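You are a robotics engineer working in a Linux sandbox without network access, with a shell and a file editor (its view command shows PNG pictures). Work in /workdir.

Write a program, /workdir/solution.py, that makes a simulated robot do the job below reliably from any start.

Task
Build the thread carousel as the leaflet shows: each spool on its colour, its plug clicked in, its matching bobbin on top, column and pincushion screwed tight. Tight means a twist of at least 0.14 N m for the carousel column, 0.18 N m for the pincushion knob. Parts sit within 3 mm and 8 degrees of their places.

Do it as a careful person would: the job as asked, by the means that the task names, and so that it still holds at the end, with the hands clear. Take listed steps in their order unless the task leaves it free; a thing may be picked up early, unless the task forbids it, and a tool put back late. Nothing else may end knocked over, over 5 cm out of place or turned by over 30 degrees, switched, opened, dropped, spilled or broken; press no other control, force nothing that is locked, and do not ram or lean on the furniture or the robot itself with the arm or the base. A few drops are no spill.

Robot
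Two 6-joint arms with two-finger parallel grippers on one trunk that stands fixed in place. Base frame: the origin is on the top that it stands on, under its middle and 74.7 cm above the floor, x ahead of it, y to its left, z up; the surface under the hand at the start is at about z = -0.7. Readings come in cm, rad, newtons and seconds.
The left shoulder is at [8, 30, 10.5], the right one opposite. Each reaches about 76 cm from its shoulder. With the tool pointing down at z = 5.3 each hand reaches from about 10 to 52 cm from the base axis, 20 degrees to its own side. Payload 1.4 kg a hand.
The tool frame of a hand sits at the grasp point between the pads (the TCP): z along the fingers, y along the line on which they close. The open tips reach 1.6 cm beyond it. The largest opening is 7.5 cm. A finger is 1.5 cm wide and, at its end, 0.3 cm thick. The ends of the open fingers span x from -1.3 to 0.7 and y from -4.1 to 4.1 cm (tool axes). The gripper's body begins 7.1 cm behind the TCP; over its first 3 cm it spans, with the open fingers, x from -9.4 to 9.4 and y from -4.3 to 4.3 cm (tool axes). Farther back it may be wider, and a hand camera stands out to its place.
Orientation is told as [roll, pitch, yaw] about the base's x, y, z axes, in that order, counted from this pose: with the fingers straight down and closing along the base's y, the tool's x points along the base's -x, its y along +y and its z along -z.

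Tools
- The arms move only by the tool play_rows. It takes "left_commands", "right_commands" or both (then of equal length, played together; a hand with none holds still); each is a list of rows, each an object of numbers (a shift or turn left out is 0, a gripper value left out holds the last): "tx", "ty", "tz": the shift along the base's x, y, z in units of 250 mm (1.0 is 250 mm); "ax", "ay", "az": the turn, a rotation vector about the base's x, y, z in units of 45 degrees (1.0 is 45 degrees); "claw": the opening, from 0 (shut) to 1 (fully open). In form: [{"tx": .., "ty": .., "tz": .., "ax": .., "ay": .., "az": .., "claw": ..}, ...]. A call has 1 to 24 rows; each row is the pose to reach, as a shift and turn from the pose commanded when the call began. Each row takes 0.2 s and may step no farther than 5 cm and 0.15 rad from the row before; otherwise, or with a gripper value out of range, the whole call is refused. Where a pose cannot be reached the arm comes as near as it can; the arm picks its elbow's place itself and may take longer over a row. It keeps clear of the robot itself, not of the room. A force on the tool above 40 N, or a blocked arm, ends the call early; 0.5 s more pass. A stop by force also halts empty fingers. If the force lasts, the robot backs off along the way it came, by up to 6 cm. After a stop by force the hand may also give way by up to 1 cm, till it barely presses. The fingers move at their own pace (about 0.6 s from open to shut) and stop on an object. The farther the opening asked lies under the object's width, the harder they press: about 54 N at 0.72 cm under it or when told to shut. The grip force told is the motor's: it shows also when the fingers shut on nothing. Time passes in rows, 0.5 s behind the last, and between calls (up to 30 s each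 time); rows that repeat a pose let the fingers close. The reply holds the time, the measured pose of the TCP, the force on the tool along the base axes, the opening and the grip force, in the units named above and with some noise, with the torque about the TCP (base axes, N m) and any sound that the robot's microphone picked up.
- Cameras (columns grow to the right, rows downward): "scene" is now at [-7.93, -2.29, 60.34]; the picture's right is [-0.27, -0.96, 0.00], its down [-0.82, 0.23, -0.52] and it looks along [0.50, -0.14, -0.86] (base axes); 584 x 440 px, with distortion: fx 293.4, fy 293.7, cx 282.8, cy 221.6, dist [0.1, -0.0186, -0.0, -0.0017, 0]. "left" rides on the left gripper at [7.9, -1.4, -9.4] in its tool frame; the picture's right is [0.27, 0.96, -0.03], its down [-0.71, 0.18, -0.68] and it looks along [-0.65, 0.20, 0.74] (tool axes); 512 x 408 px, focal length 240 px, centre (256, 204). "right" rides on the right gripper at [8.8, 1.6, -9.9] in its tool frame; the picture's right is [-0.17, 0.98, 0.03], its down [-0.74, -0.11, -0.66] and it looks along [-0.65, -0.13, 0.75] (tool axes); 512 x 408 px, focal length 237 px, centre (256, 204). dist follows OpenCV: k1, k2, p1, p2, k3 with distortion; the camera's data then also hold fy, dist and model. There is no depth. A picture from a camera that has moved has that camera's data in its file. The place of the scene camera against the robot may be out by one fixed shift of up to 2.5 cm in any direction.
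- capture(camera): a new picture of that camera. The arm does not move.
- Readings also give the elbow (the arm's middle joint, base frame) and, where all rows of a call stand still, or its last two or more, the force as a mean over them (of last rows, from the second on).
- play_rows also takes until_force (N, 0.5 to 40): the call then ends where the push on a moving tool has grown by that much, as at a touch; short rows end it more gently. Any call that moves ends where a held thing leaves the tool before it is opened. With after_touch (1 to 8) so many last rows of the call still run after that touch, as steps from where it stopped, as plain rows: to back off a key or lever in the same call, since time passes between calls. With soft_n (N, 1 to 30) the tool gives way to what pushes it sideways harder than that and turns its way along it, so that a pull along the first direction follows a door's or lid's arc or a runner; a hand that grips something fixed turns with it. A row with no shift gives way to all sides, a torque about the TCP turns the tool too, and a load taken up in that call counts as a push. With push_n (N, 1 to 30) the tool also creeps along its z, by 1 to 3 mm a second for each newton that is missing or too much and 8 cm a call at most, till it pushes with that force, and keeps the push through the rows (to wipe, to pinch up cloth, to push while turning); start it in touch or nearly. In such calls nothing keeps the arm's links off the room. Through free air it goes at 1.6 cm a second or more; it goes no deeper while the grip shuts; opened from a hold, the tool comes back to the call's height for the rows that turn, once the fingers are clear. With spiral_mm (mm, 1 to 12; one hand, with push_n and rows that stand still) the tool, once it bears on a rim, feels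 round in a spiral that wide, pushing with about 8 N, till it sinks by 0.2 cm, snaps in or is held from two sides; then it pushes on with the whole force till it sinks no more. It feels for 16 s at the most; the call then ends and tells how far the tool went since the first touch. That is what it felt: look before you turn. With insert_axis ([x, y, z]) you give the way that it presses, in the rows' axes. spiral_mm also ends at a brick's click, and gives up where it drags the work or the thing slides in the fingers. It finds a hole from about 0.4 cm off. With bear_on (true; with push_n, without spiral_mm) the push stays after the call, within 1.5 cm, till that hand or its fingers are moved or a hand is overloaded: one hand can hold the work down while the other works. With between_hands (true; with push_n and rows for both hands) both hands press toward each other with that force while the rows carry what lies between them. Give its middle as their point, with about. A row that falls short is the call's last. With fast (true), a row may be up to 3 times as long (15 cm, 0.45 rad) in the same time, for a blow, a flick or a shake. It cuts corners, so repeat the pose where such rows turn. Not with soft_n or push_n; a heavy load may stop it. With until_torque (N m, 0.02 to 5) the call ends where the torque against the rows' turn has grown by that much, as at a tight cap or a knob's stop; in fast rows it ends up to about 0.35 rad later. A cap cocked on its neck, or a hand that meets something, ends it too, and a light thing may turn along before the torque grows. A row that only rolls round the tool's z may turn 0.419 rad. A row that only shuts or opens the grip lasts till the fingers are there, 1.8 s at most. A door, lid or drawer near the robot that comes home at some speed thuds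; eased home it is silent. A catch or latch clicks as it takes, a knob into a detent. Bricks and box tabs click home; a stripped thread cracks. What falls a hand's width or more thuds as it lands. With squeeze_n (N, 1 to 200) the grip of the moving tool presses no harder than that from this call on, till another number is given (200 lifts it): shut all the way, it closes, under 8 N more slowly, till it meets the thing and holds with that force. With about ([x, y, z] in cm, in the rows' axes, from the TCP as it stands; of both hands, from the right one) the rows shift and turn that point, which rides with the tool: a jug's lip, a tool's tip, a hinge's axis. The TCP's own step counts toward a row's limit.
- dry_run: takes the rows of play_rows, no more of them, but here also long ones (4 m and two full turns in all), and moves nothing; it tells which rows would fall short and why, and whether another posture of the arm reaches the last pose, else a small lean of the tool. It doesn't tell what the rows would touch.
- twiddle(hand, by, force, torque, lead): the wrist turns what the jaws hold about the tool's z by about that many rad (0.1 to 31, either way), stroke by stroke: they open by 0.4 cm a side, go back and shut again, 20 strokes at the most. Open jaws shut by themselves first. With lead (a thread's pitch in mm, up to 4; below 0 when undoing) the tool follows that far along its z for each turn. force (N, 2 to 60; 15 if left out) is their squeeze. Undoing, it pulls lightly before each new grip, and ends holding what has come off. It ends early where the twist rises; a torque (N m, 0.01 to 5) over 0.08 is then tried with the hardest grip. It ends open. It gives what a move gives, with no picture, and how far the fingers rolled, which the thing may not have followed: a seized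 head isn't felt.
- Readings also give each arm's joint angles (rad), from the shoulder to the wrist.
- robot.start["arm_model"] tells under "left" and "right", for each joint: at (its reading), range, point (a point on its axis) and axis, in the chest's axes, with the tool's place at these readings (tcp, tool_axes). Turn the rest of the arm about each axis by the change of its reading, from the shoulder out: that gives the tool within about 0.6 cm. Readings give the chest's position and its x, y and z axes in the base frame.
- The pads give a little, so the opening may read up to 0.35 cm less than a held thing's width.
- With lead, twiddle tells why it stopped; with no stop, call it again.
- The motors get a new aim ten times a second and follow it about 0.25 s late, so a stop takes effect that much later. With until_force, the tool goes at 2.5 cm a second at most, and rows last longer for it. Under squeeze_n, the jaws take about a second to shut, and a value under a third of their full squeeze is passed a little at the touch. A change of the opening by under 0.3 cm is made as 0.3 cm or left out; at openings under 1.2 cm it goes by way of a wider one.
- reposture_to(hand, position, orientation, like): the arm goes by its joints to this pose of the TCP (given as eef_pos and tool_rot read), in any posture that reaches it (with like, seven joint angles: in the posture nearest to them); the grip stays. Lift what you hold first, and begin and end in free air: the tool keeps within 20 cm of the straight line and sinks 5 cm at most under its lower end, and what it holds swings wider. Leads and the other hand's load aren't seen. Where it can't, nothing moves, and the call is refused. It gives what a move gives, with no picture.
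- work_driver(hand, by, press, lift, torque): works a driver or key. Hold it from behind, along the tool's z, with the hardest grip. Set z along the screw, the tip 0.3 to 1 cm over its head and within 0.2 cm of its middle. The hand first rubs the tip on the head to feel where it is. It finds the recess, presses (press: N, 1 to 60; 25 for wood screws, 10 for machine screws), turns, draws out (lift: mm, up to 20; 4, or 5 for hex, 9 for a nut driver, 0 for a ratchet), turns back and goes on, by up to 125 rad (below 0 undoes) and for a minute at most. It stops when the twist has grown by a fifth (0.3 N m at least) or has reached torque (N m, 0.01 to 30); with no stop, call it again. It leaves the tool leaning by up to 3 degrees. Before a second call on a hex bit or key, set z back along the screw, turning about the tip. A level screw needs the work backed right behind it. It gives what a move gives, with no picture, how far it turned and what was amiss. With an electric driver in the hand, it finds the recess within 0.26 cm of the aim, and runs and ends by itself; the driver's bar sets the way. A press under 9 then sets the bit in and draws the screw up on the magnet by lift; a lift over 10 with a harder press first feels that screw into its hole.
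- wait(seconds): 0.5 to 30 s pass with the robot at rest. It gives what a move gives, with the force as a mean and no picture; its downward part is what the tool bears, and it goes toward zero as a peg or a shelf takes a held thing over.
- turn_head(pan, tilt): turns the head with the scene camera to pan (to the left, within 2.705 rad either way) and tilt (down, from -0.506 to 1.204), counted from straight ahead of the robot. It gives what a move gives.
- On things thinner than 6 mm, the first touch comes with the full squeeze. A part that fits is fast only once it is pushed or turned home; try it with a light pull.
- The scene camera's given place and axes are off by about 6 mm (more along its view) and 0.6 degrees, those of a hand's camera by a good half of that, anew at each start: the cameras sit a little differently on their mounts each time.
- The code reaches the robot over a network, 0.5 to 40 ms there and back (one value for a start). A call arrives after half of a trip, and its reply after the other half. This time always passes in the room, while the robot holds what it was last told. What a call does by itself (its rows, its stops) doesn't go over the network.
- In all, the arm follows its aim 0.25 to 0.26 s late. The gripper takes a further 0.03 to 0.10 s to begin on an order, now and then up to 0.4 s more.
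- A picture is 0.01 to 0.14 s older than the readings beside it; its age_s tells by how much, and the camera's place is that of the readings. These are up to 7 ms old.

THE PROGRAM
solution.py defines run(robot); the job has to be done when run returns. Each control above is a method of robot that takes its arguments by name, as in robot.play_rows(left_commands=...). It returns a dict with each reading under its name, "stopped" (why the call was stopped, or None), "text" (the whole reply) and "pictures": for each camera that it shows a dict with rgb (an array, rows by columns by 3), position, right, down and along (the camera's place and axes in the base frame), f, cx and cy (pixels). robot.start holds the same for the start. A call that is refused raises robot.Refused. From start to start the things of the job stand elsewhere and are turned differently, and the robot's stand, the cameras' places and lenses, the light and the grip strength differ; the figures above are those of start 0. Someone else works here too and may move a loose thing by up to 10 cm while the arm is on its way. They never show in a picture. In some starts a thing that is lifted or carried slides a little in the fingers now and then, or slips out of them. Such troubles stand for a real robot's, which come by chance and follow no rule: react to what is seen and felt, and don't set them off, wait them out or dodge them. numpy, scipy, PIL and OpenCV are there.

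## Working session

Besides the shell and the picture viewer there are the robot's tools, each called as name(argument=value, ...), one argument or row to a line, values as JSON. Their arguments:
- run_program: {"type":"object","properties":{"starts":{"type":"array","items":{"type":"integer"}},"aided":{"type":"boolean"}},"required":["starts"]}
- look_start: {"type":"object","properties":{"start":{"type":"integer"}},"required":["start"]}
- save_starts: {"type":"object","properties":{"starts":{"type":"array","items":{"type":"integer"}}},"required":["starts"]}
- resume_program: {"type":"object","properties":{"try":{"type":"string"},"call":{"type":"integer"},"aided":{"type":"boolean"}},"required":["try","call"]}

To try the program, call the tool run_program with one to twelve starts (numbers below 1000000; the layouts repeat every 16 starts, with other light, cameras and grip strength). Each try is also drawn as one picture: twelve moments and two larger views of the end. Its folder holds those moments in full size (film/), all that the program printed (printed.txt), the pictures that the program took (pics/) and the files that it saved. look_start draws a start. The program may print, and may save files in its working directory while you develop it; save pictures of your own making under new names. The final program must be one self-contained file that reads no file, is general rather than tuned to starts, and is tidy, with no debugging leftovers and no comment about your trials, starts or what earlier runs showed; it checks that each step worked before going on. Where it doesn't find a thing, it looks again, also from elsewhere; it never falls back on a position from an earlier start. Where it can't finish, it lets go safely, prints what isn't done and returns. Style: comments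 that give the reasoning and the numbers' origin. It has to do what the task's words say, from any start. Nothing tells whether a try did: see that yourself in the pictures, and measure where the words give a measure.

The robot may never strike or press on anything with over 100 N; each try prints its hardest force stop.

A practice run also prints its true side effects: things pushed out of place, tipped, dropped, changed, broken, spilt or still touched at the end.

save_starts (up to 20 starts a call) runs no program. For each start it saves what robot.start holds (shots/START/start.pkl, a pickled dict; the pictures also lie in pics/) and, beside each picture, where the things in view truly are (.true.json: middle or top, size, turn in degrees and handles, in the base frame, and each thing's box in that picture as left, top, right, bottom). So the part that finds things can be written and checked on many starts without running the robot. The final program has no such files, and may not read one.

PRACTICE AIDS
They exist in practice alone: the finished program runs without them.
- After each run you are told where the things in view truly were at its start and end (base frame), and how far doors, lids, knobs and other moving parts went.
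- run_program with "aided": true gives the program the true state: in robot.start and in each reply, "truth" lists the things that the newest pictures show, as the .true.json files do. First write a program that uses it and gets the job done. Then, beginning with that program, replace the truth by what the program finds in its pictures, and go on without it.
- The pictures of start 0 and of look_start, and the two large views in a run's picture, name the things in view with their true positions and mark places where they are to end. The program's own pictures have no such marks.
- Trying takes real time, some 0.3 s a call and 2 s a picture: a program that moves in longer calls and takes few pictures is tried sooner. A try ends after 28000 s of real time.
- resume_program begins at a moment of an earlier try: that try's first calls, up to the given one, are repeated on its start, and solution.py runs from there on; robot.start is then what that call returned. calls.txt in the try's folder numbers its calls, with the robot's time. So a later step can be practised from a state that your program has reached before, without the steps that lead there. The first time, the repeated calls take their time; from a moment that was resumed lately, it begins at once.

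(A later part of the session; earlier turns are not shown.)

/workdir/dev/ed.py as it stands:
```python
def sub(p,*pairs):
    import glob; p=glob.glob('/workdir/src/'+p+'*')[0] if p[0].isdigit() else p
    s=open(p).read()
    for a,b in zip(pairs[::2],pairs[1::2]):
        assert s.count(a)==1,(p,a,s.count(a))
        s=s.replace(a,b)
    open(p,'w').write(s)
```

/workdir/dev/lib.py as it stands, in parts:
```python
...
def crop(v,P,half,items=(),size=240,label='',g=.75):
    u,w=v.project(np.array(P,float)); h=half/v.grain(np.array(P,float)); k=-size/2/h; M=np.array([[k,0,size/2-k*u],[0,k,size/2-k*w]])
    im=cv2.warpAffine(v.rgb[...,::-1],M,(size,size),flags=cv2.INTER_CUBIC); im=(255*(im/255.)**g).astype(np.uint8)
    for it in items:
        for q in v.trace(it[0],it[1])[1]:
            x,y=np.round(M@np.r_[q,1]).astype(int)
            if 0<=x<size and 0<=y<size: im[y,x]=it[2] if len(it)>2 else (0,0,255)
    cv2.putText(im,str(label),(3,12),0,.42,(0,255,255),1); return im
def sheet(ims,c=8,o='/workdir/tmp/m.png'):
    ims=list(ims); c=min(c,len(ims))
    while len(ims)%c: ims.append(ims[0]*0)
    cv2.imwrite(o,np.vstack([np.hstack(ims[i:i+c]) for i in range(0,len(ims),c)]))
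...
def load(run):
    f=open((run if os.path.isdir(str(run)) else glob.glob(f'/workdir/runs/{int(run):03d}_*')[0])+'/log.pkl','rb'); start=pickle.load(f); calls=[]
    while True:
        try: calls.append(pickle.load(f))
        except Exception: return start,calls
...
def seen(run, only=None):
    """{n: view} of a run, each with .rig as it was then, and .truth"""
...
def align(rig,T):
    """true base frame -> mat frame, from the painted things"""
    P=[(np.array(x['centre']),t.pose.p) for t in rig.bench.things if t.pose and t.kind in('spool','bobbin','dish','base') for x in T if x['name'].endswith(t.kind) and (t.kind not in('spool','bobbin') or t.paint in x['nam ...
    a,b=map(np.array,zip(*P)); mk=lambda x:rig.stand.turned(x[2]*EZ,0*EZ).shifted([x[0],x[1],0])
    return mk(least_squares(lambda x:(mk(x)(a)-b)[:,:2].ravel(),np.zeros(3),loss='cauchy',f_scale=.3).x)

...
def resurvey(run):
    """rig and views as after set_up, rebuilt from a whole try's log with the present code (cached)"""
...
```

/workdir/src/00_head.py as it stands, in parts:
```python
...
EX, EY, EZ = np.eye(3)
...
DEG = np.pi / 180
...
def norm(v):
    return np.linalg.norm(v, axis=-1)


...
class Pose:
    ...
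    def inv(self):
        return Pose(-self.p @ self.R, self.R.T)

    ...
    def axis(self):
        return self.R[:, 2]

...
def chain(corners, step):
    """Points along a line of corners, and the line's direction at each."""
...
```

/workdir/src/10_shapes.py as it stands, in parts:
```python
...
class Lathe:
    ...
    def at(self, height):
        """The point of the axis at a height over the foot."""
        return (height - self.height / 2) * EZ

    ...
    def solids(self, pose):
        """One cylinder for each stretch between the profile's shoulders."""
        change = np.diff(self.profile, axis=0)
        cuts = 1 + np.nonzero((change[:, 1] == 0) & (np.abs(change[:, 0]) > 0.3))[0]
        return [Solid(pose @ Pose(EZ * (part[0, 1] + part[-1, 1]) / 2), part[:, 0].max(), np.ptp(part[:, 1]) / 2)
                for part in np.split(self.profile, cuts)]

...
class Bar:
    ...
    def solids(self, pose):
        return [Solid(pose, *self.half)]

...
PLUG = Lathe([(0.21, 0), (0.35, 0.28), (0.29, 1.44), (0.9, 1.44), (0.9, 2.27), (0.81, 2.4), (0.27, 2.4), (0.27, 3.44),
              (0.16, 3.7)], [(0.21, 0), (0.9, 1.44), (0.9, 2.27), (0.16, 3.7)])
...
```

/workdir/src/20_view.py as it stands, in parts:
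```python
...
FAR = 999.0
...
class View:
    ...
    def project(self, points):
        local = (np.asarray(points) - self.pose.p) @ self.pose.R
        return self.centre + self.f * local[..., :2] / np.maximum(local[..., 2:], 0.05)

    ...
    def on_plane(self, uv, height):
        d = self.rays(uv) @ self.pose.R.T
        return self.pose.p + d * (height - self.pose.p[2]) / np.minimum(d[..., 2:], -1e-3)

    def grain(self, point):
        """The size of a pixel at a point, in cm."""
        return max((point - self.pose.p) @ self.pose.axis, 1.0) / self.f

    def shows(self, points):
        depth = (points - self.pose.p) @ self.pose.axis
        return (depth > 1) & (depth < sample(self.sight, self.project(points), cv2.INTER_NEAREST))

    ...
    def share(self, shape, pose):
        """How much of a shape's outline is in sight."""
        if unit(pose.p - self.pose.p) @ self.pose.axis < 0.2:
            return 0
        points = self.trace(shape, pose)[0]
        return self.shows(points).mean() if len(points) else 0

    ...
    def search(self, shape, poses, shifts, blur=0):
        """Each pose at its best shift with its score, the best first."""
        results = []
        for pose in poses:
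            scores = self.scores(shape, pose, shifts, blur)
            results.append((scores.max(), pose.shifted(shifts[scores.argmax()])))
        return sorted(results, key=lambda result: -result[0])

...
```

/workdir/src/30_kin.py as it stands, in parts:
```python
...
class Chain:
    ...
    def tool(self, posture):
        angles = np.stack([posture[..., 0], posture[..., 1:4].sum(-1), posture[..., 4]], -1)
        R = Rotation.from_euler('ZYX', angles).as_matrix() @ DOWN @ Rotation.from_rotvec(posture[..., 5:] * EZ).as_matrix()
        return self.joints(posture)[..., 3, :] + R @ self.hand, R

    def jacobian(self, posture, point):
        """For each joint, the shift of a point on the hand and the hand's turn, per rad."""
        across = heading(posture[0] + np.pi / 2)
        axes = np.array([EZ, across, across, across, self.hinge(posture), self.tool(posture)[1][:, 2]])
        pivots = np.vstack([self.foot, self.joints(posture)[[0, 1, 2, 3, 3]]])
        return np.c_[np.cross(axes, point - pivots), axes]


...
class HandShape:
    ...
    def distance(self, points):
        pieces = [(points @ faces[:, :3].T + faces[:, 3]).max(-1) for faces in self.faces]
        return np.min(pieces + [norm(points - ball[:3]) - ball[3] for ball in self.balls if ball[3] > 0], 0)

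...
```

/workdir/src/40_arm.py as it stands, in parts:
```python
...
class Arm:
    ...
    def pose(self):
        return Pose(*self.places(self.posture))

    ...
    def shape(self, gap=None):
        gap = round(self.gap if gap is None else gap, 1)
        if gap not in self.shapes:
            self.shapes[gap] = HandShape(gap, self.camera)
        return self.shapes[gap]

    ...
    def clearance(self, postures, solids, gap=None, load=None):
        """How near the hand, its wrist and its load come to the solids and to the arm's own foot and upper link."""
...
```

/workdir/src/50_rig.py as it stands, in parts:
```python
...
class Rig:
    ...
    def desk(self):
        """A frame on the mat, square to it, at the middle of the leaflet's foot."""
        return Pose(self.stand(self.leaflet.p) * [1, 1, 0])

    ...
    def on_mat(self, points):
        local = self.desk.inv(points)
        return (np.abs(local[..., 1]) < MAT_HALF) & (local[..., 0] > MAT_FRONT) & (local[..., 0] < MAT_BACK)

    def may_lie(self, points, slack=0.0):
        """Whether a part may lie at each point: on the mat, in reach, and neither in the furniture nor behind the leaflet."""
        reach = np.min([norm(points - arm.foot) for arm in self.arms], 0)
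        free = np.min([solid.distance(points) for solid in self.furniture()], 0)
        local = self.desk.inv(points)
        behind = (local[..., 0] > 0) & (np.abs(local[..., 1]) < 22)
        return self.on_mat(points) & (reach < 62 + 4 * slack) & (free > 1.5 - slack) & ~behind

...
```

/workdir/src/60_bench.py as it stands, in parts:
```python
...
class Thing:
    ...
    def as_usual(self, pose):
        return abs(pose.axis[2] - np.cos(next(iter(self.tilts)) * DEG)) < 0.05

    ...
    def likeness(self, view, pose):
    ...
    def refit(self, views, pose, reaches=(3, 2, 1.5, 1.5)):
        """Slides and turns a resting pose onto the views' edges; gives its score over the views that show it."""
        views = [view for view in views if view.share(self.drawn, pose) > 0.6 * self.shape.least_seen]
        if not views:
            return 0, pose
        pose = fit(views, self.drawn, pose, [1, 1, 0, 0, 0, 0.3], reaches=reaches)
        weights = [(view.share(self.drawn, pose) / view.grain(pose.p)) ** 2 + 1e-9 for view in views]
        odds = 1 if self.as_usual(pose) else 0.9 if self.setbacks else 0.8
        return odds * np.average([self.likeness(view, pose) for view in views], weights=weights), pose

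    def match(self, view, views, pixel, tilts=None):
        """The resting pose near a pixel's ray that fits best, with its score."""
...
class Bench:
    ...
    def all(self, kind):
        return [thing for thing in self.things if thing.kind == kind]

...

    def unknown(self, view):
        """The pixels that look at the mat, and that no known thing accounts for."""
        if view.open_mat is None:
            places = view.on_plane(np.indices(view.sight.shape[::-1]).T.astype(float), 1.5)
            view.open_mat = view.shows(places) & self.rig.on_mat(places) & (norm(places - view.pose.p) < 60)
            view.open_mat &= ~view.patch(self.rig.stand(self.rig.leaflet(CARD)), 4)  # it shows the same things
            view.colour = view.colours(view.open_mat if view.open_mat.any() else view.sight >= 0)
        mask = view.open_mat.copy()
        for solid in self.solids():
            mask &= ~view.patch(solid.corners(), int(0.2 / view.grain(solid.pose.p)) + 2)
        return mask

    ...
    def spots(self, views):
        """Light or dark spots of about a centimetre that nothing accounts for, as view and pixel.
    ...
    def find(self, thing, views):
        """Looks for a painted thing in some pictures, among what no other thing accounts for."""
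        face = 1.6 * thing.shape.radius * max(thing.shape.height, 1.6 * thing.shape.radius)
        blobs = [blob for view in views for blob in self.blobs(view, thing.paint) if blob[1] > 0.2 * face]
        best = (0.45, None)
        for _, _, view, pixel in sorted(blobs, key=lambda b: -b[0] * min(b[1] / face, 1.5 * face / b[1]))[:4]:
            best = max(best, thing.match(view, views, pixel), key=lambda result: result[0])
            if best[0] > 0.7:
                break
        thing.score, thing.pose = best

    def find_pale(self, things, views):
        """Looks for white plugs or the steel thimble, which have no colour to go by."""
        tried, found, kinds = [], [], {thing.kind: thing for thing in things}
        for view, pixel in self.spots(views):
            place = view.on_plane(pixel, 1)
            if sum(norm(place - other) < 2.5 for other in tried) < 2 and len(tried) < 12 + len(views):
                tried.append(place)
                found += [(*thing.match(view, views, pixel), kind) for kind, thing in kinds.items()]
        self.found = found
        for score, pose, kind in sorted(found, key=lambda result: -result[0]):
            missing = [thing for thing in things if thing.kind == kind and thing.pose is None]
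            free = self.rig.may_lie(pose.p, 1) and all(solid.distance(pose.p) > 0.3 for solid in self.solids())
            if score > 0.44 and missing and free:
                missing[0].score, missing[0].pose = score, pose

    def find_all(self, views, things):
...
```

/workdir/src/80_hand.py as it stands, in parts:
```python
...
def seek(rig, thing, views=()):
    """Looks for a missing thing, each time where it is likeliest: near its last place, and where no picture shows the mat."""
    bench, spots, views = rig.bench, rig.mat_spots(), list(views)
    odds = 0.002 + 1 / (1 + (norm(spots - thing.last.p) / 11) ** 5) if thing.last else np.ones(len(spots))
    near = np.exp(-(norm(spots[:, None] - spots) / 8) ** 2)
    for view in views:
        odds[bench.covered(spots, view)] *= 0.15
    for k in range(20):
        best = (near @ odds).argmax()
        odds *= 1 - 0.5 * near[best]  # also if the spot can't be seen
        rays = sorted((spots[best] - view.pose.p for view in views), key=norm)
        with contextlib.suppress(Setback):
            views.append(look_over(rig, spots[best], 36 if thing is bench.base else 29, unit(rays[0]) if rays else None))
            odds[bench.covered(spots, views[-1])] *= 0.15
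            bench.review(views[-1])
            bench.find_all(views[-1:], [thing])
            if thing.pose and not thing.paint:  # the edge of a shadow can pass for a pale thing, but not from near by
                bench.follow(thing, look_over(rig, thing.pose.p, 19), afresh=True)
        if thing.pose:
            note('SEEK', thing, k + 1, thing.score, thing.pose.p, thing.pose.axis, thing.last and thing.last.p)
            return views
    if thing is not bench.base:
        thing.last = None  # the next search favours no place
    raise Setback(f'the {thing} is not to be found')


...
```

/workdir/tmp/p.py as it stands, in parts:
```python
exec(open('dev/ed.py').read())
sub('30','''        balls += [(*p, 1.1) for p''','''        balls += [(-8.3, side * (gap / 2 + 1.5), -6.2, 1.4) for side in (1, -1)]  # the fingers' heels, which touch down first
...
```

```bash
cd /workdir && cat > tmp/pr.py <<'E'
exec(open('dev/lib.py').read())
import re
def note(*a): pass
ims=[]
for d,n in (('035_start104',428),('035_start104',458),('035_start94',455),('035_start99',377),('033_start87',469),('033_start88',395),('031_start72',426),('033_start83',344),('035_start83',361),('035_start94',None),('035_start104',None),('035_start93',None)):
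    d='runs/'+d; txt=open(d+'/notes.txt').read(); n=n or int(re.search(r'\[(\d+) \d+s\] push',txt).group(1))
    vn=max(int(f[-8:-4]) for f in glob.glob(d+'/v0*.jpg') if int(f[-8:-4])<n); v=seen(d,[vn])[vn]; arm=v.arm; rig=v.rig
    st,calls=load(d); rig.state.update(calls[n-2][2]); q=arm.posture; J=arm.chain.jacobian(q,arm.chain.tool(q)[0])
    plug=min((t for t in rig.bench.fitted if t.kind=='plug'),key=lambda t:norm(t.pose.p-arm.pose.p))
    c=sorted((round(float(arm.clearance(q[None],t.shape.solids(t.pose))[0]),2),str(t)) for t in rig.bench.fitted if t is not plug)[:2]
    print(d[5:],n,'q',q,'lev',J[3:,2].round(1),'lean %.0f'%(np.arccos(-arm.pose.axis[2])/DEG),'h %.2f'%(plug.pose.p[2]-6.91),'pin in hand',arm.pose.inv(plug.pose(PLUG.at(2.4))),c,arm.gap)
    ims.append(crop(v,plug.pose.p,3.2,size=300,label=f'{d[5:]} {vn}'))
sheet(ims,4)
E
python3 tmp/pr.py | sed 's/  */ /g; s/\b0\././g'
```

```text
035_start104 428 q [ .33 -1.06 1.04 -.19 .22 -.7 ] lev [-1.7 .8 .1] lean 19 h .60 pin in hand [ .21 -.03 2.12] [(1.93, 'yellow spool'), (2.74, 'column')] .44
035_start104 458 q [ .33 -1.07 1.08 -.22 .22 -.7 ] lev [-2. .9 .1] lean 20 h .74 pin in hand [-.1 .07 1.78] [(1.64, 'yellow spool'), (2.69, 'column')] .44
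035_start94 455 q [-.61 -.98 .92 -.28 -.3 .82] lev [-5.1 -1.7 .2] lean 20 h .64 pin in hand [ .14 -.09 1.91] [(1.75, 'green spool'), (3.18, 'column')] .42
035_start99 377 q [ .66 -1.11 1.13 -.31 .06 -.22] lev [-2.8 . -. ] lean 20 h .46 pin in hand [.11 .16 1.9 ] [(1.54, 'yellow spool'), (3.16, 'column')] .41
033_start87 469 q [-.65 -1.07 1.05 -.34 -.13 .42] lev [-4.7 -.4 .1] lean 20 h .58 pin in hand [.06 . 1.87] [(1.62, 'green spool'), (3.04, 'column')] .4
033_start88 395 q [ .33 -1.06 1.05 -.2 .22 -.7 ] lev [-1.8 .9 .1] lean 19 h .69 pin in hand [-.09 .11 1.87] [(1.68, 'yellow spool'), (2.8, 'column')] .38
031_start72 426 q [ .51 -1.09 1.11 -.32 .01 -.03] lev [-3. -. -.] lean 20 h .60 pin in hand [ .1 -.05 1.97] [(1.74, 'green spool'), (1.99, 'column')] .43
033_start83 344 q [ .67 -1.1 1.11 -.29 .05 -.22] lev [-2.5 -. -. ] lean 20 h .52 pin in hand [.02 .02 2. ] [(1.66, 'yellow spool'), (3.12, 'column')] .43
035_start83 361 q [ .67 -1.1 1.11 -.3 .07 -.23] lev [-2.6 .1 -. ] lean 20 h .52 pin in hand [.19 .02 1.99] [(1.71, 'yellow spool'), (3.13, 'column')] .39
035_start94 314 q [ .77 -1.1 1.12 -.21 .03 -.13] lev [-.2 -.1 . ] lean 10 h .58 pin in hand [-.12 .04 1.87] [(1.69, 'red spool'), (1.73, 'column')] .4
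035_start104 382 q [ .31 -1.19 1.23 -.16 -.02 .03] lev [ 1.6 -.2 -.1] lean 10 h .52 pin in hand [-.17 -.01 1.89] [(1.65, 'red spool'), (2.9, 'column')] .44
035_start93 333 q [ .44 -.98 .93 -.12 -.03 .18] lev [ .3 .2 -. ] lean 10 h .51 pin in hand [-.1 .05 1.88] [(1.63, 'red spool'), (2.32, 'column')] .42
```

View /workdir/tmp/m.png

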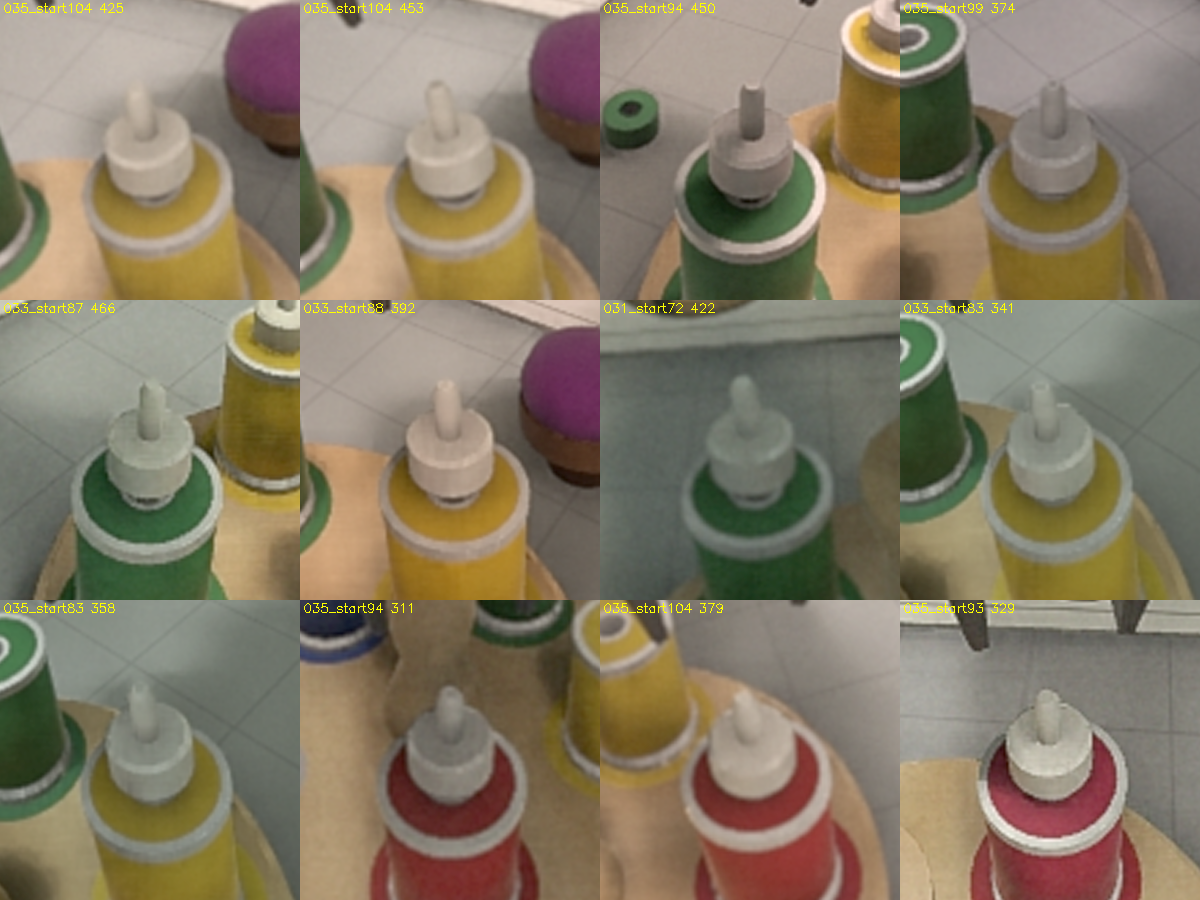

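```bash
cd /workdir && for r in 028_start21 031_start77 033_start77 033_start80 035_start77; do echo == $r; W=140 dev/n $r 'settle|follow|dry_run' | grep -B6 -A2 -m1 'slipped' | grep -v -E 'at grasp'; done; grep -H -E "SEEK|REVIEW" runs/03[135]*/notes.txt | grep -v start95 | sed 's/runs.//; s/.notes.txt//; s/  */ /g; s/_start/:/; s/\b0\././g' | awk -F'[][ ]' '$2>110' | cut -c1-125
```

```text
== 028_start21
[61 86s] gap 2.4 53.6
[65 89s] grip column .654 .652 [.06 .03 .06] [.13 .31 -.37] 2.4
[69 96s] plan column 1.871 right .74 1.132 60.0 .0 None
[76 104s] gap 2.4 53.4
[77 104s] reply play_rows stopped in row 3 (right hand): the held thing left the tool; the commanded pose is now the measured one {'stopped 
[77 106s] SETBACK the column slipped out of the fingers
[79 108s] CHECKPOINT 79 column
[86 119s] SEEK column 1 (np.float64(.7231834627989389), array([14.44, -8.69, 1.53]), array([-.8 , -.59, -.02])) [12.69 -9.56 1.55]
== 031_start77
[52 51s] CHECKPOINT 52 column
[52 51s] plan column 3.25 right .69 .643 100.0 .0 [39.33 -41.83 1.55]
[59 81s] gap 2.37 57.0
[62 82s] reply play_rows stopped in row 1 (right hand): the held thing left the tool; the commanded pose is now the measured one {'stopped i
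[62 83s] SETBACK the column slipped out of the fingers
[63 84s] CHECKPOINT 63 column
[67 90s] SEEK column 1 .716 [13.21 -13.61 1.53] [1. -.08 -.02] [15.19 -13.91 1.53]
== 033_start77
[73 105s] gap 2.37 56.5
[78 112s] grip column .656 .681 [.02 -.02 .02] [-.02 3.79 .12] 2.37
[82 120s] plan column 1.834 right .73 1.104 60.0 .0 None
[89 130s] gap 2.39 57.4
[92 131s] reply play_rows stopped in row 6 (right hand): the held thing left the tool; the commanded pose is now the measured one {'stopped 
[92 133s] SETBACK the column slipped out of the fingers
[93 134s] CHECKPOINT 93 column
[98 142s] REVIEW plug None
== 033_start80
[46 50s] CHECKPOINT 46 column
[46 50s] plan column 3.176 right .917 .485 100.0 .0 [20.39 -5.45 1.55]
[55 86s] gap 2.38 53.9
[59 87s] reply play_rows stopped in row 5 (right hand): the held thing left the tool; the commanded pose is now the measured one {'stopped i
[59 89s] SETBACK the column slipped out of the fingers
[61 92s] CHECKPOINT 61 column
[69 102s] SEEK column 1 .823 [51.08 -23.23 1.53] [.11 -.99 -.02] [42.69 -18.07 1.53]
== 035_start77
[62 86s] gap 2.37 56.6
[68 93s] grip column .729 .729 [-.01 -.01 -.01] [-. .41 .1] 2.37
[72 101s] plan column 1.883 right .727 1.156 60.0 .0 None
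[81 111s] gap 2.37 57.5
[82 111s] reply play_rows stopped in row 3 (right hand): the held thing left the tool; the commanded pose is now the measured one {'stopped 
[82 112s] SETBACK the column slipped out of the fingers
[83 113s] CHECKPOINT 83 column
[88 122s] SEEK column 1 .73 [36.27 -38.57 1.53] [-1. .07 -.02] [34.33 -38.5 1.55]
031:65:[568 958s] REVIEW knob [ .04 -.01 . ]
031:65:[571 961s] REVIEW knob [-. . .]
031:65:[574 964s] REVIEW knob [-.04 -.02 . ]
031:75:[496 841s] SEEK plug 3 .496 [64.44 4.39 .85] [-.99 . -.1 ] [75.09 9.64 .85]
031:77:[243 418s] SEEK blue spool 1 .886 [20.91 27.59 2.25] [ . -. 1.] [19.41 19.46 2.25]
031:78:[482 814s] SEEK yellow bobbin 1 .946 [34.61 19.69 .58] [. . 1.] [29.51 16.21 .58]
033:45:[457 764s] SEEK yellow spool 11 .597 [ 27.75 -25.21 1.65] [-.22 -.98 . ] [43.1 -5.34 4.25]
033:75:[217 399s] REVIEW plug None
033:75:[240 445s] SEEK blue spool 1 .903 [ 63.47 -43.76 2.25] [-. -. 1.] [ 63.47 -43.76 2.25]
033:75:[264 498s] REVIEW blue spool [ .9 -1.78 -. ]
033:75:[540 919s] SEEK plug 9 .498 [ 27.46 -26.4 .85] [ .86 -.5 -.1 ] [ 38.91 -16.99 .85]
033:75:[585 984s] SEEK plug 14 .453 [28.94 -3.87 .85] [ .86 -.5 -.1 ] [ 27.46 -26.4 .85]
033:75:[601 1006s] SEEK plug 2 .457 [ 19.8 -56.92 .85] [-.43 .89 -.1 ] [28.94 -3.87 .85]
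033:86:[261 463s] REVIEW plug None
033:86:[437 738s] SEEK plug 1 .864 [13.11 -8.98 .85] [-.88 .46 -.1 ] [ 18.27 -11.06 .85]
033:88:[180 346s] REVIEW yellow spool [ 8.17 1.41 -. ]
035:104:[204 378s] REVIEW yellow spool [-6.81 -.54 -. ]
035:104:[211 383s] REVIEW yellow spool [-1.41 -.09 -. ]
035:83:[485 822s] SEEK plug 1 .857 [23.75 -4.41 .85] [-.77 -.63 -.1 ] [ 14.02 -19.36 .85]
035:83:[515 886s] REVIEW plug [ .85 -7.56 -. ]
035:91:[132 205s] SEEK plug 15 .852 [ 19.81 -51.87 .85] [-.4 .91 -.1 ] [14.53 13.02 .85]
035:91:[302 534s] SEEK blue spool 1 .861 [ 63.48 -38.76 2.25] [-. -. 1.] [ 63.48 -38.78 2.25]
035:91:[327 582s] REVIEW blue spool [ .98 -1.33 -. ]
035:91:[673 1100s] REVIEW blue bobbin [-1.1 .22 -. ]
035:91:[673 1100s] SEEK blue spool 1 .667 [25.76 14.18 1.65] [ .76 -.65 -. ] [24.01 -2.3 4.25]
035:92:[241 432s] SEEK green spool 1 .732 [36.57 29.33 2.25] [. . 1.] [40.96 35.41 2.25]
035:93:[545 908s] REVIEW knob None
035:93:[762 1250s] REVIEW knob None
035:93:[771 1261s] SEEK knob 1 .877 [ 13.5 -13.63 2.47] [ . -. 1.] [ 17.83 -22.23 2.47]
035:99:[492 820s] SEEK plug 1 .795 [ 14.02 -19.31 .85] [ .13 -.99 -.1 ] [ 14. -19.31 .85]
035:99:[522 873s] SEEK plug 1 .808 [ 14.02 -19.31 .85] [ .11 -.99 -.1 ] [ 14.02 -19.34 .85]
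```

```bash
cd /workdir && cat > tmp/l11.py <<'E'
exec(open('dev/lib.py').read())
def note(*a): pass
rig,views,T=resurvey('035_start91'); B=rig.bench; B.find_all(views,B.things)
A=align(rig,T); P=A([26.2,-52.7,.2])*[1,1,0]+.85*EZ
print(P,rig.desk.inv(P),rig.may_lie(P),rig.on_mat(P),[(str(t),round(t.score,2)) for t in B.things if t.pose and not t.paint])
ims=[]
for v in views:
    if v.arm.side=='right':
        im=v.rgb[...,::-1].copy(); u=v.project(P); cv2.circle(im,tuple(np.clip(u,-999,999).astype(int)),18,(0,0,255),1); im[~B.unknown(v)]//=2; ims.append(cv2.resize(im,None,fx=.8,fy=.8))
sheet(ims,3)
E
python3 tmp/l11.py
```

```text
[ 19.83 -56.92   0.85] [-33.67 -40.44   0.85] True True [('plug', np.float64(0.75)), ('plug', np.float64(0.74)), ('thimble', np.float64(0.78))]
```

View /workdir/tmp/m.png

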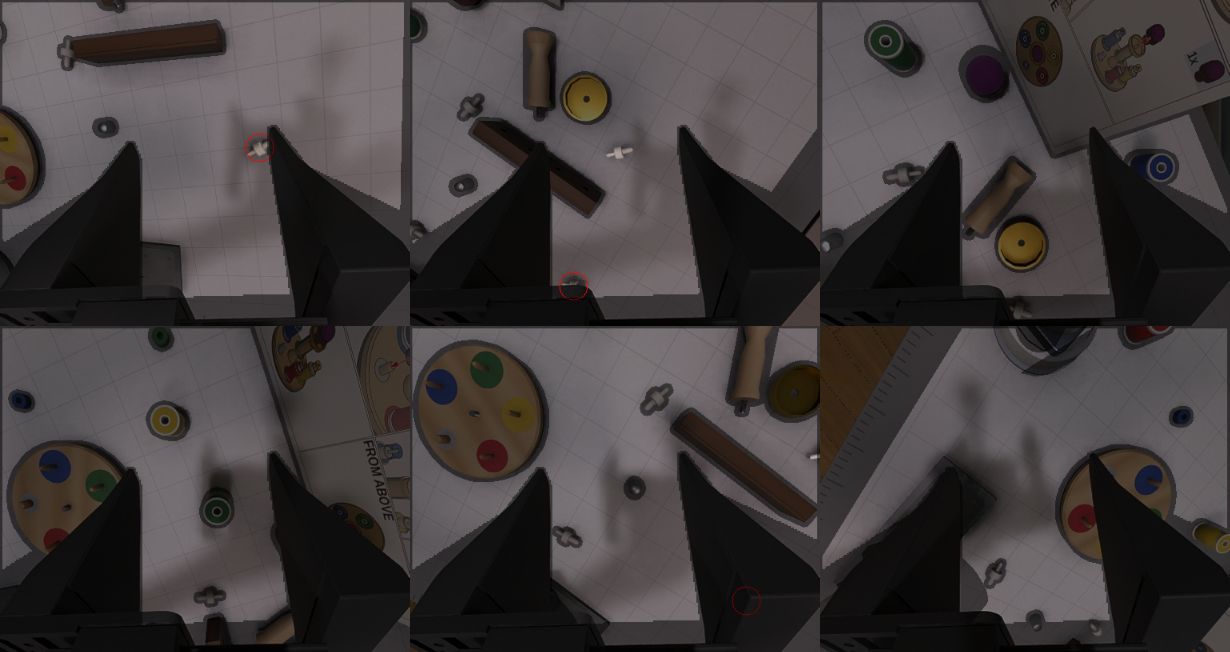

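```bash
cd /workdir && cat >> tmp/l11.py <<'E'
for t in B.all('plug')+B.all('thimble'): t.pose=None
S=B.spots(views)
for P in (P,A([46.7,-46.2,.2])*[1,1,0]+.85*EZ):
    print('rank',[k for k,(v,px) in enumerate(S) if norm(v.on_plane(px,1)-P)<2],len(S),[(round(s,2),k) for s,p,k in B.found if norm(p.p-P)<2])
    for v in views:
        if v.shows(P[None])[0]:
            u,w=v.project(P).round().astype(int); print(abs(v.colour[w,u]).round(2),np.angle(v.colour[w,u],True).round(),abs(v.colour[w-14,u-14]).round(2),v.rgb[w,u])
E
python3 tmp/l11.py
```

```text
[ 19.83 -56.92   0.85] [-33.67 -40.44   0.85] True True [('plug', np.float64(0.75)), ('plug', np.float64(0.74)), ('thimble', np.float64(0.78))]
rank [34, 42, 43, 66, 123, 124, 188] 1083 [(np.float64(0.14), 'plug'), (np.float64(0.22), 'thimble'), (np.float64(0.33), 'plug'), (np.float64(0.22), 'thimble')]
0.1 47.0 0.03 [148 134 125]
0.04 94.0 0.04 [22 21 20]
rank [33, 52, 54, 55, 385] 1083 [(np.float64(-0.17), 'plug'), (np.float64(0.19), 'thimble')]
0.04 58.0 0.02 [168 156 153]
```

```bash
cd /workdir && cat >> tmp/l11.py <<'E'
    for k,(v,px) in enumerate(S):
        if norm(v.on_plane(px,1)-P)<2 and k<130:
            t=B.all('plug')[0]; s,p=t.match(v,views,px); s1,p1=t.match(v,[v],px); print(k,views.index(v),v.on_plane(px,1)-P,round(s,2),p.p-P,round(s1,2),p1.p-P)
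print([(views.index(v),*v.on_plane(px,1)[:2].round().astype(int).tolist()) for v,px in S[:56]])
E
python3 tmp/l11.py
```

```text
[ 19.83 -56.92   0.85] [-33.67 -40.44   0.85] True True [('plug', np.float64(0.75)), ('plug', np.float64(0.74)), ('thimble', np.float64(0.78))]
rank [34, 42, 43, 66, 123, 124, 188] 1083 [(np.float64(0.14), 'plug'), (np.float64(0.22), 'thimble'), (np.float64(0.33), 'plug'), (np.float64(0.22), 'thimble')]
0.1 47.0 0.03 [148 134 125]
0.04 94.0 0.04 [22 21 20]
34 7 [ 0.49 -0.78  0.15] 0.14 [ 0.35  0.22 -0.  ] 0.27 [0.42 0.26 0.  ]
42 6 [0.14 1.15 0.15] 0.33 [-0.06  0.03 -0.  ] 0.79 [-0.05  0.03 -0.  ]
43 6 [-0.52 -0.01  0.15] 0.33 [-0.06  0.05 -0.  ] 0.79 [-0.05  0.04 -0.  ]
66 7 [1.44 0.67 0.15] 0.11 [ 0.37  0.2  -0.  ] 0.26 [0.43 0.26 0.  ]
123 7 [-0.95 -1.25  0.15] -0.05 [-0.52 -2.69  0.  ] -0.05 [-0.52 -2.69  0.  ]
124 6 [1.27 0.83 0.15] 0.33 [-0.06  0.05 -0.  ] 0.79 [-0.05  0.04 -0.  ]
rank [33, 52, 54, 55, 385] 1083 [(np.float64(-0.17), 'plug'), (np.float64(0.19), 'thimble')]
0.04 58.0 0.02 [168 156 153]
33 10 [-1.05  1.27  0.15] -0.17 [-0.43  1.6  -0.  ] 0.24 [0.25 0.8  0.  ]
52 7 [ 0.04 -1.1   0.15] 0.76 [-0.09  0.03  0.  ] 0.76 [-0.09  0.03  0.  ]
54 7 [-0.02  0.1   0.15] 0.77 [-0.07  0.04 -0.  ] 0.77 [-0.07  0.04 -0.  ]
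55 7 [ 0.96 -1.2   0.15] 0.76 [ 0.04 -0.05 -0.  ] 0.76 [ 0.04 -0.05 -0.  ]
[(6, 37, -32), (6, 35, -31), (8, 35, -32), (8, 37, -32), (7, 25, -35), (7, 36, -32), (8, 36, -31), (9, 37, -31), (8, 35, -31), (8, 36, -32), (7, 35, -32), (7, 35, -31), (10, 36, -32), (10, 35, -31), (8, 38, -33), (10, 26, -34), (9, 36, -32), (7, 37, -33), (6, 25, -35), (8, 37, -33), (11, 25, -34), (9, 37, -33), (4, 14, -29), (10, 14, -32), (10, 25, -36), (11, 14, -31), (10, 15, -32), (7, 15, -32), (7, 16, -31), (6, 25, -37), (4, 0, -20), (10, 14, -31), (9, 44, -18), (10, 40, -52), (7, 20, -58), (5, 3, 4), (4, 8, -21), (4, 14, -28), (11, 8, -29), (11, 14, -30), (10, 15, -30), (2, 42, -6), (6, 20, -56), (6, 19, -57), (4, 13, 8), (2, 41, -5), (8, 41, -51), (5, 6, 2), (8, 48, -43), (4, 9, 16), (3, 16, 37), (3, 16, 33), (7, 41, -54), (7, 20, -59), (7, 41, -53), (7, 42, -54)]
```

```bash
cd /workdir && python3 - <<'E'
exec(open('dev/ed.py').read())
sub('60','''        weights = [(view.share(self.drawn, pose) / view.grain(pose.p)) ** 2 + 1e-9 for view in views]
        odds = 1 if self.as_usual(pose) else 0.9 if self.setbacks else 0.8
        return odds * np.average([self.likeness(view, pose) for view in views], weights=weights), pose
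''','''        scores = np.array([self.likeness(view, pose) for view in views])
        # Near views count most. One that doesn't show the thing counts less, as something may be in its way.
        weights = [(view.share(self.drawn, pose) / view.grain(pose.p)) ** 2 + 1e-9 for view in views] * np.exp(2 * scores)
        odds = 1 if self.as_usual(pose) else 0.9 if self.setbacks else 0.8
        return odds * np.average(scores, weights=weights), pose
''','''        tried, found, kinds = [], [], {thing.kind: thing for thing in things}
        for view, pixel in self.spots(views):
            place = view.on_plane(pixel, 1)
            if sum(norm(place - other) < 2.5 for other in tried) < 2 and len(tried) < 12 + len(views):
                tried.append(place)
                found += [(*thing.match(view, views, pixel), kind) for kind, thing in kinds.items()]
        self.found = found
        for score, pose, kind in sorted(found, key=lambda result: -result[0]):
            missing = [thing for thing in things if thing.kind == kind and thing.pose is None]
            free = self.rig.may_lie(pose.p, 1) and all(solid.distance(pose.p) > 0.3 for solid in self.solids())
            if score > 0.44 and missing and free:
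                missing[0].score, missing[0].pose = score, pose
''','''        def missing():
            return {thing.kind: thing for thing in things if not thing.pose}

        def accept(least):
            for score, pose, kind in sorted(found, key=lambda result: -result[0]):
                if score > least and kind in missing() and self.rig.may_lie(pose.p, 1) and self.room_at(pose.p) > 0.3:
                    note('pale', kind, score, len(tried))
                    missing()[kind].pose = pose

        tried, found = [], []
        for view, pixel in self.spots(views):
            place = view.on_plane(pixel, 1)
            if not missing() or len(tried) > 10 + 4 * len(views):
                break
            if self.room_at(place) > 0.8 and not any(norm(place - other) < 1.8 and by is view for other, by in tried):
                tried.append((place, view))
                found += [(*thing.match(view, views, pixel), kind) for kind, thing in missing().items()]
                accept(0.65)
        accept(0.44)  # the edge of a shadow scores up to about this much
''','''    def unknown(self, view):
''','''    def room_at(self, point):
        return min((solid.distance(point) for solid in self.solids()), default=FAR)

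    def unknown(self, view):
''','''        thing.score, thing.pose = best
''','''        note('painted', thing, best[0])
        thing.pose = best[1]
''')
sub('80',"k + 1, thing.score, thing.pose.p","k + 1, thing.pose.p")
E
cat > dev/surv.py <<'E'
"""the survey's finds against the truth, on all whole logs"""
exec(open('/workdir/dev/lib.py').read())
N=[]
def note(*a): N.append(a)
for d in sorted(glob.glob(f'runs/{sys.argv[2]}_*'))[int(sys.argv[1])::2]:
    rig,views,T=resurvey(d); B=rig.bench; N.clear(); t0=time.process_time(); B.find_all(views,B.things); t0=time.process_time()-t0; A=align(rig,T); bad=[]
    for t in B.things:
        D=[norm((A(x['centre'])-t.pose.p)[:2]) for x in T if x['name'].endswith(t.kind)] if t.pose else None
        if D is None: bad.append(f'-{t}')
        elif min(D,default=9)>.8 or not t.as_usual(t.pose): bad.append(f'!{t}{t.pose.p[:2].round()}')
    print(d[5:],f'{t0:.0f}s','%.2f'%min(a[2] for a in N if a[0]=='painted'),*[f'{a[1][0]}{100*a[2]:.0f}@{a[3]}' for a in N if a[0]=='pale'],*bad,flush=True)
E
python3 dev/surv.py 0 '03[135]' > tmp/a0.txt 2>&1 & python3 dev/surv.py 1 '03[135]' > tmp/a1.txt 2>&1; wait; sort tmp/a0.txt tmp/a1.txt | sed 's/_start/:/'
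```

```text
031:64 6s 0.78 p84@1 t75@2 p77@4 p78@6 p80@9
031:65 6s 0.77 p80@2 p83@4 p83@5 t74@6 p83@7
031:72 16s 0.69 t77@2 p75@5 p79@12 p81@15 p62@55 !block[ 34. -48.]
031:73 5s 0.77 p72@1 p81@2 p79@3 t75@4 p74@6
031:74 25s 0.78 p79@5 p72@23 p84@24 t64@63 p63@63 !block[ 35. -19.] !knob[32. 10.]
031:75 18s 0.45 p74@1 t76@8 p77@11 p71@22 p63@59 !block[ 34. -45.] -blue spool
031:76 6s 0.69 p77@1 p78@2 p74@3 p77@6 t73@7 !block[ 35. -30.]
031:77 6s 0.73 p80@1 t66@3 p78@4 p74@5 p70@7 !block[ 33. -28.]
031:78 9s 0.77 t81@2 p75@3 p67@4 p85@19 p70@21 !block[ 35. -14.] !knob[29. 33.]
031:79 20s 0.57 p80@2 p83@3 t69@6 p75@9 p63@63
033:45 18s 0.72 p78@1 p77@3 t67@5 p68@13 p58@63 !block[ 33. -28.]
033:75 18s 0.45 p73@1 t74@10 p73@12 p74@32 p65@59 !block[ 34. -45.] -blue spool
033:77 7s 0.70 p79@1 p79@2 p74@3 t67@4 p65@15 !block[ 33. -28.]
033:80 12s 0.77 p86@3 p84@5 p82@6 p80@10 t62@55
033:81 8s 0.45 p82@3 p82@5 p80@6 p88@7 t67@14 -red spool
033:82 5s 0.76 p74@1 p76@2 p73@3 p78@4 t76@6
033:83 9s 0.76 t82@1 p73@2 p85@3 p83@10 p82@19 !block[ 34. -19.]
033:84 16s 0.78 p80@1 p84@2 p74@6 p76@23 t62@63
033:85 19s 0.76 t78@14 p68@20 p62@63 p60@63 p53@63 !block[ 33. -29.] !knob[37. 30.]
033:86 8s 0.75 p73@1 p72@2 p81@4 t83@6 p75@10
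033:87 6s 0.80 t76@1 p81@3 p70@5 p82@7 p81@8 !block[ 34. -25.]
033:88 15s 0.77 t74@1 p79@2 p81@3 p80@4 !block[ 33. -48.] -plug !plug[ 11. -30.]
035:104 14s 0.73 t78@2 p80@8 p79@9 p64@55 p63@55 !block[ 33. -48.]
035:77 5s 0.72 p81@1 p80@2 t68@3 p75@4 p66@6 !block[ 33. -28.]
035:83 9s 0.77 t84@1 p74@3 p86@5 p83@13 p84@25 !block[ 34. -19.]
035:89 15s 0.73 p75@1 t76@2 p74@9 p81@11 p59@55
035:90 11s 0.74 p73@2 p79@6 p74@14 t71@16 p84@25 !block[ 35. -19.]
035:91 8s 0.77 p76@1 t80@2 p77@4 p66@13 p76@20 !block[ 34. -45.]
035:92 11s 0.71 p70@1 p69@2 p78@4 p74@6 !block[ 35. -30.] -thimble
035:93 18s 0.73 p82@1 p80@2 p70@3 t70@5 p59@63 !block[ 33. -28.]
035:94 5s 0.78 p68@1 p81@2 t74@3 p84@7 p72@8 !block[ 35. -14.] !knob[29. 33.]
035:95 5s 0.63 p69@1 p78@2 p79@3 t74@4 p79@7
035:98 8s 0.76 p75@1 p80@2 t77@3 p75@4 p66@19
035:99 11s 0.79 p67@2 t85@3 p77@5 p77@13 p82@36 !block[ 34. -19.]
```

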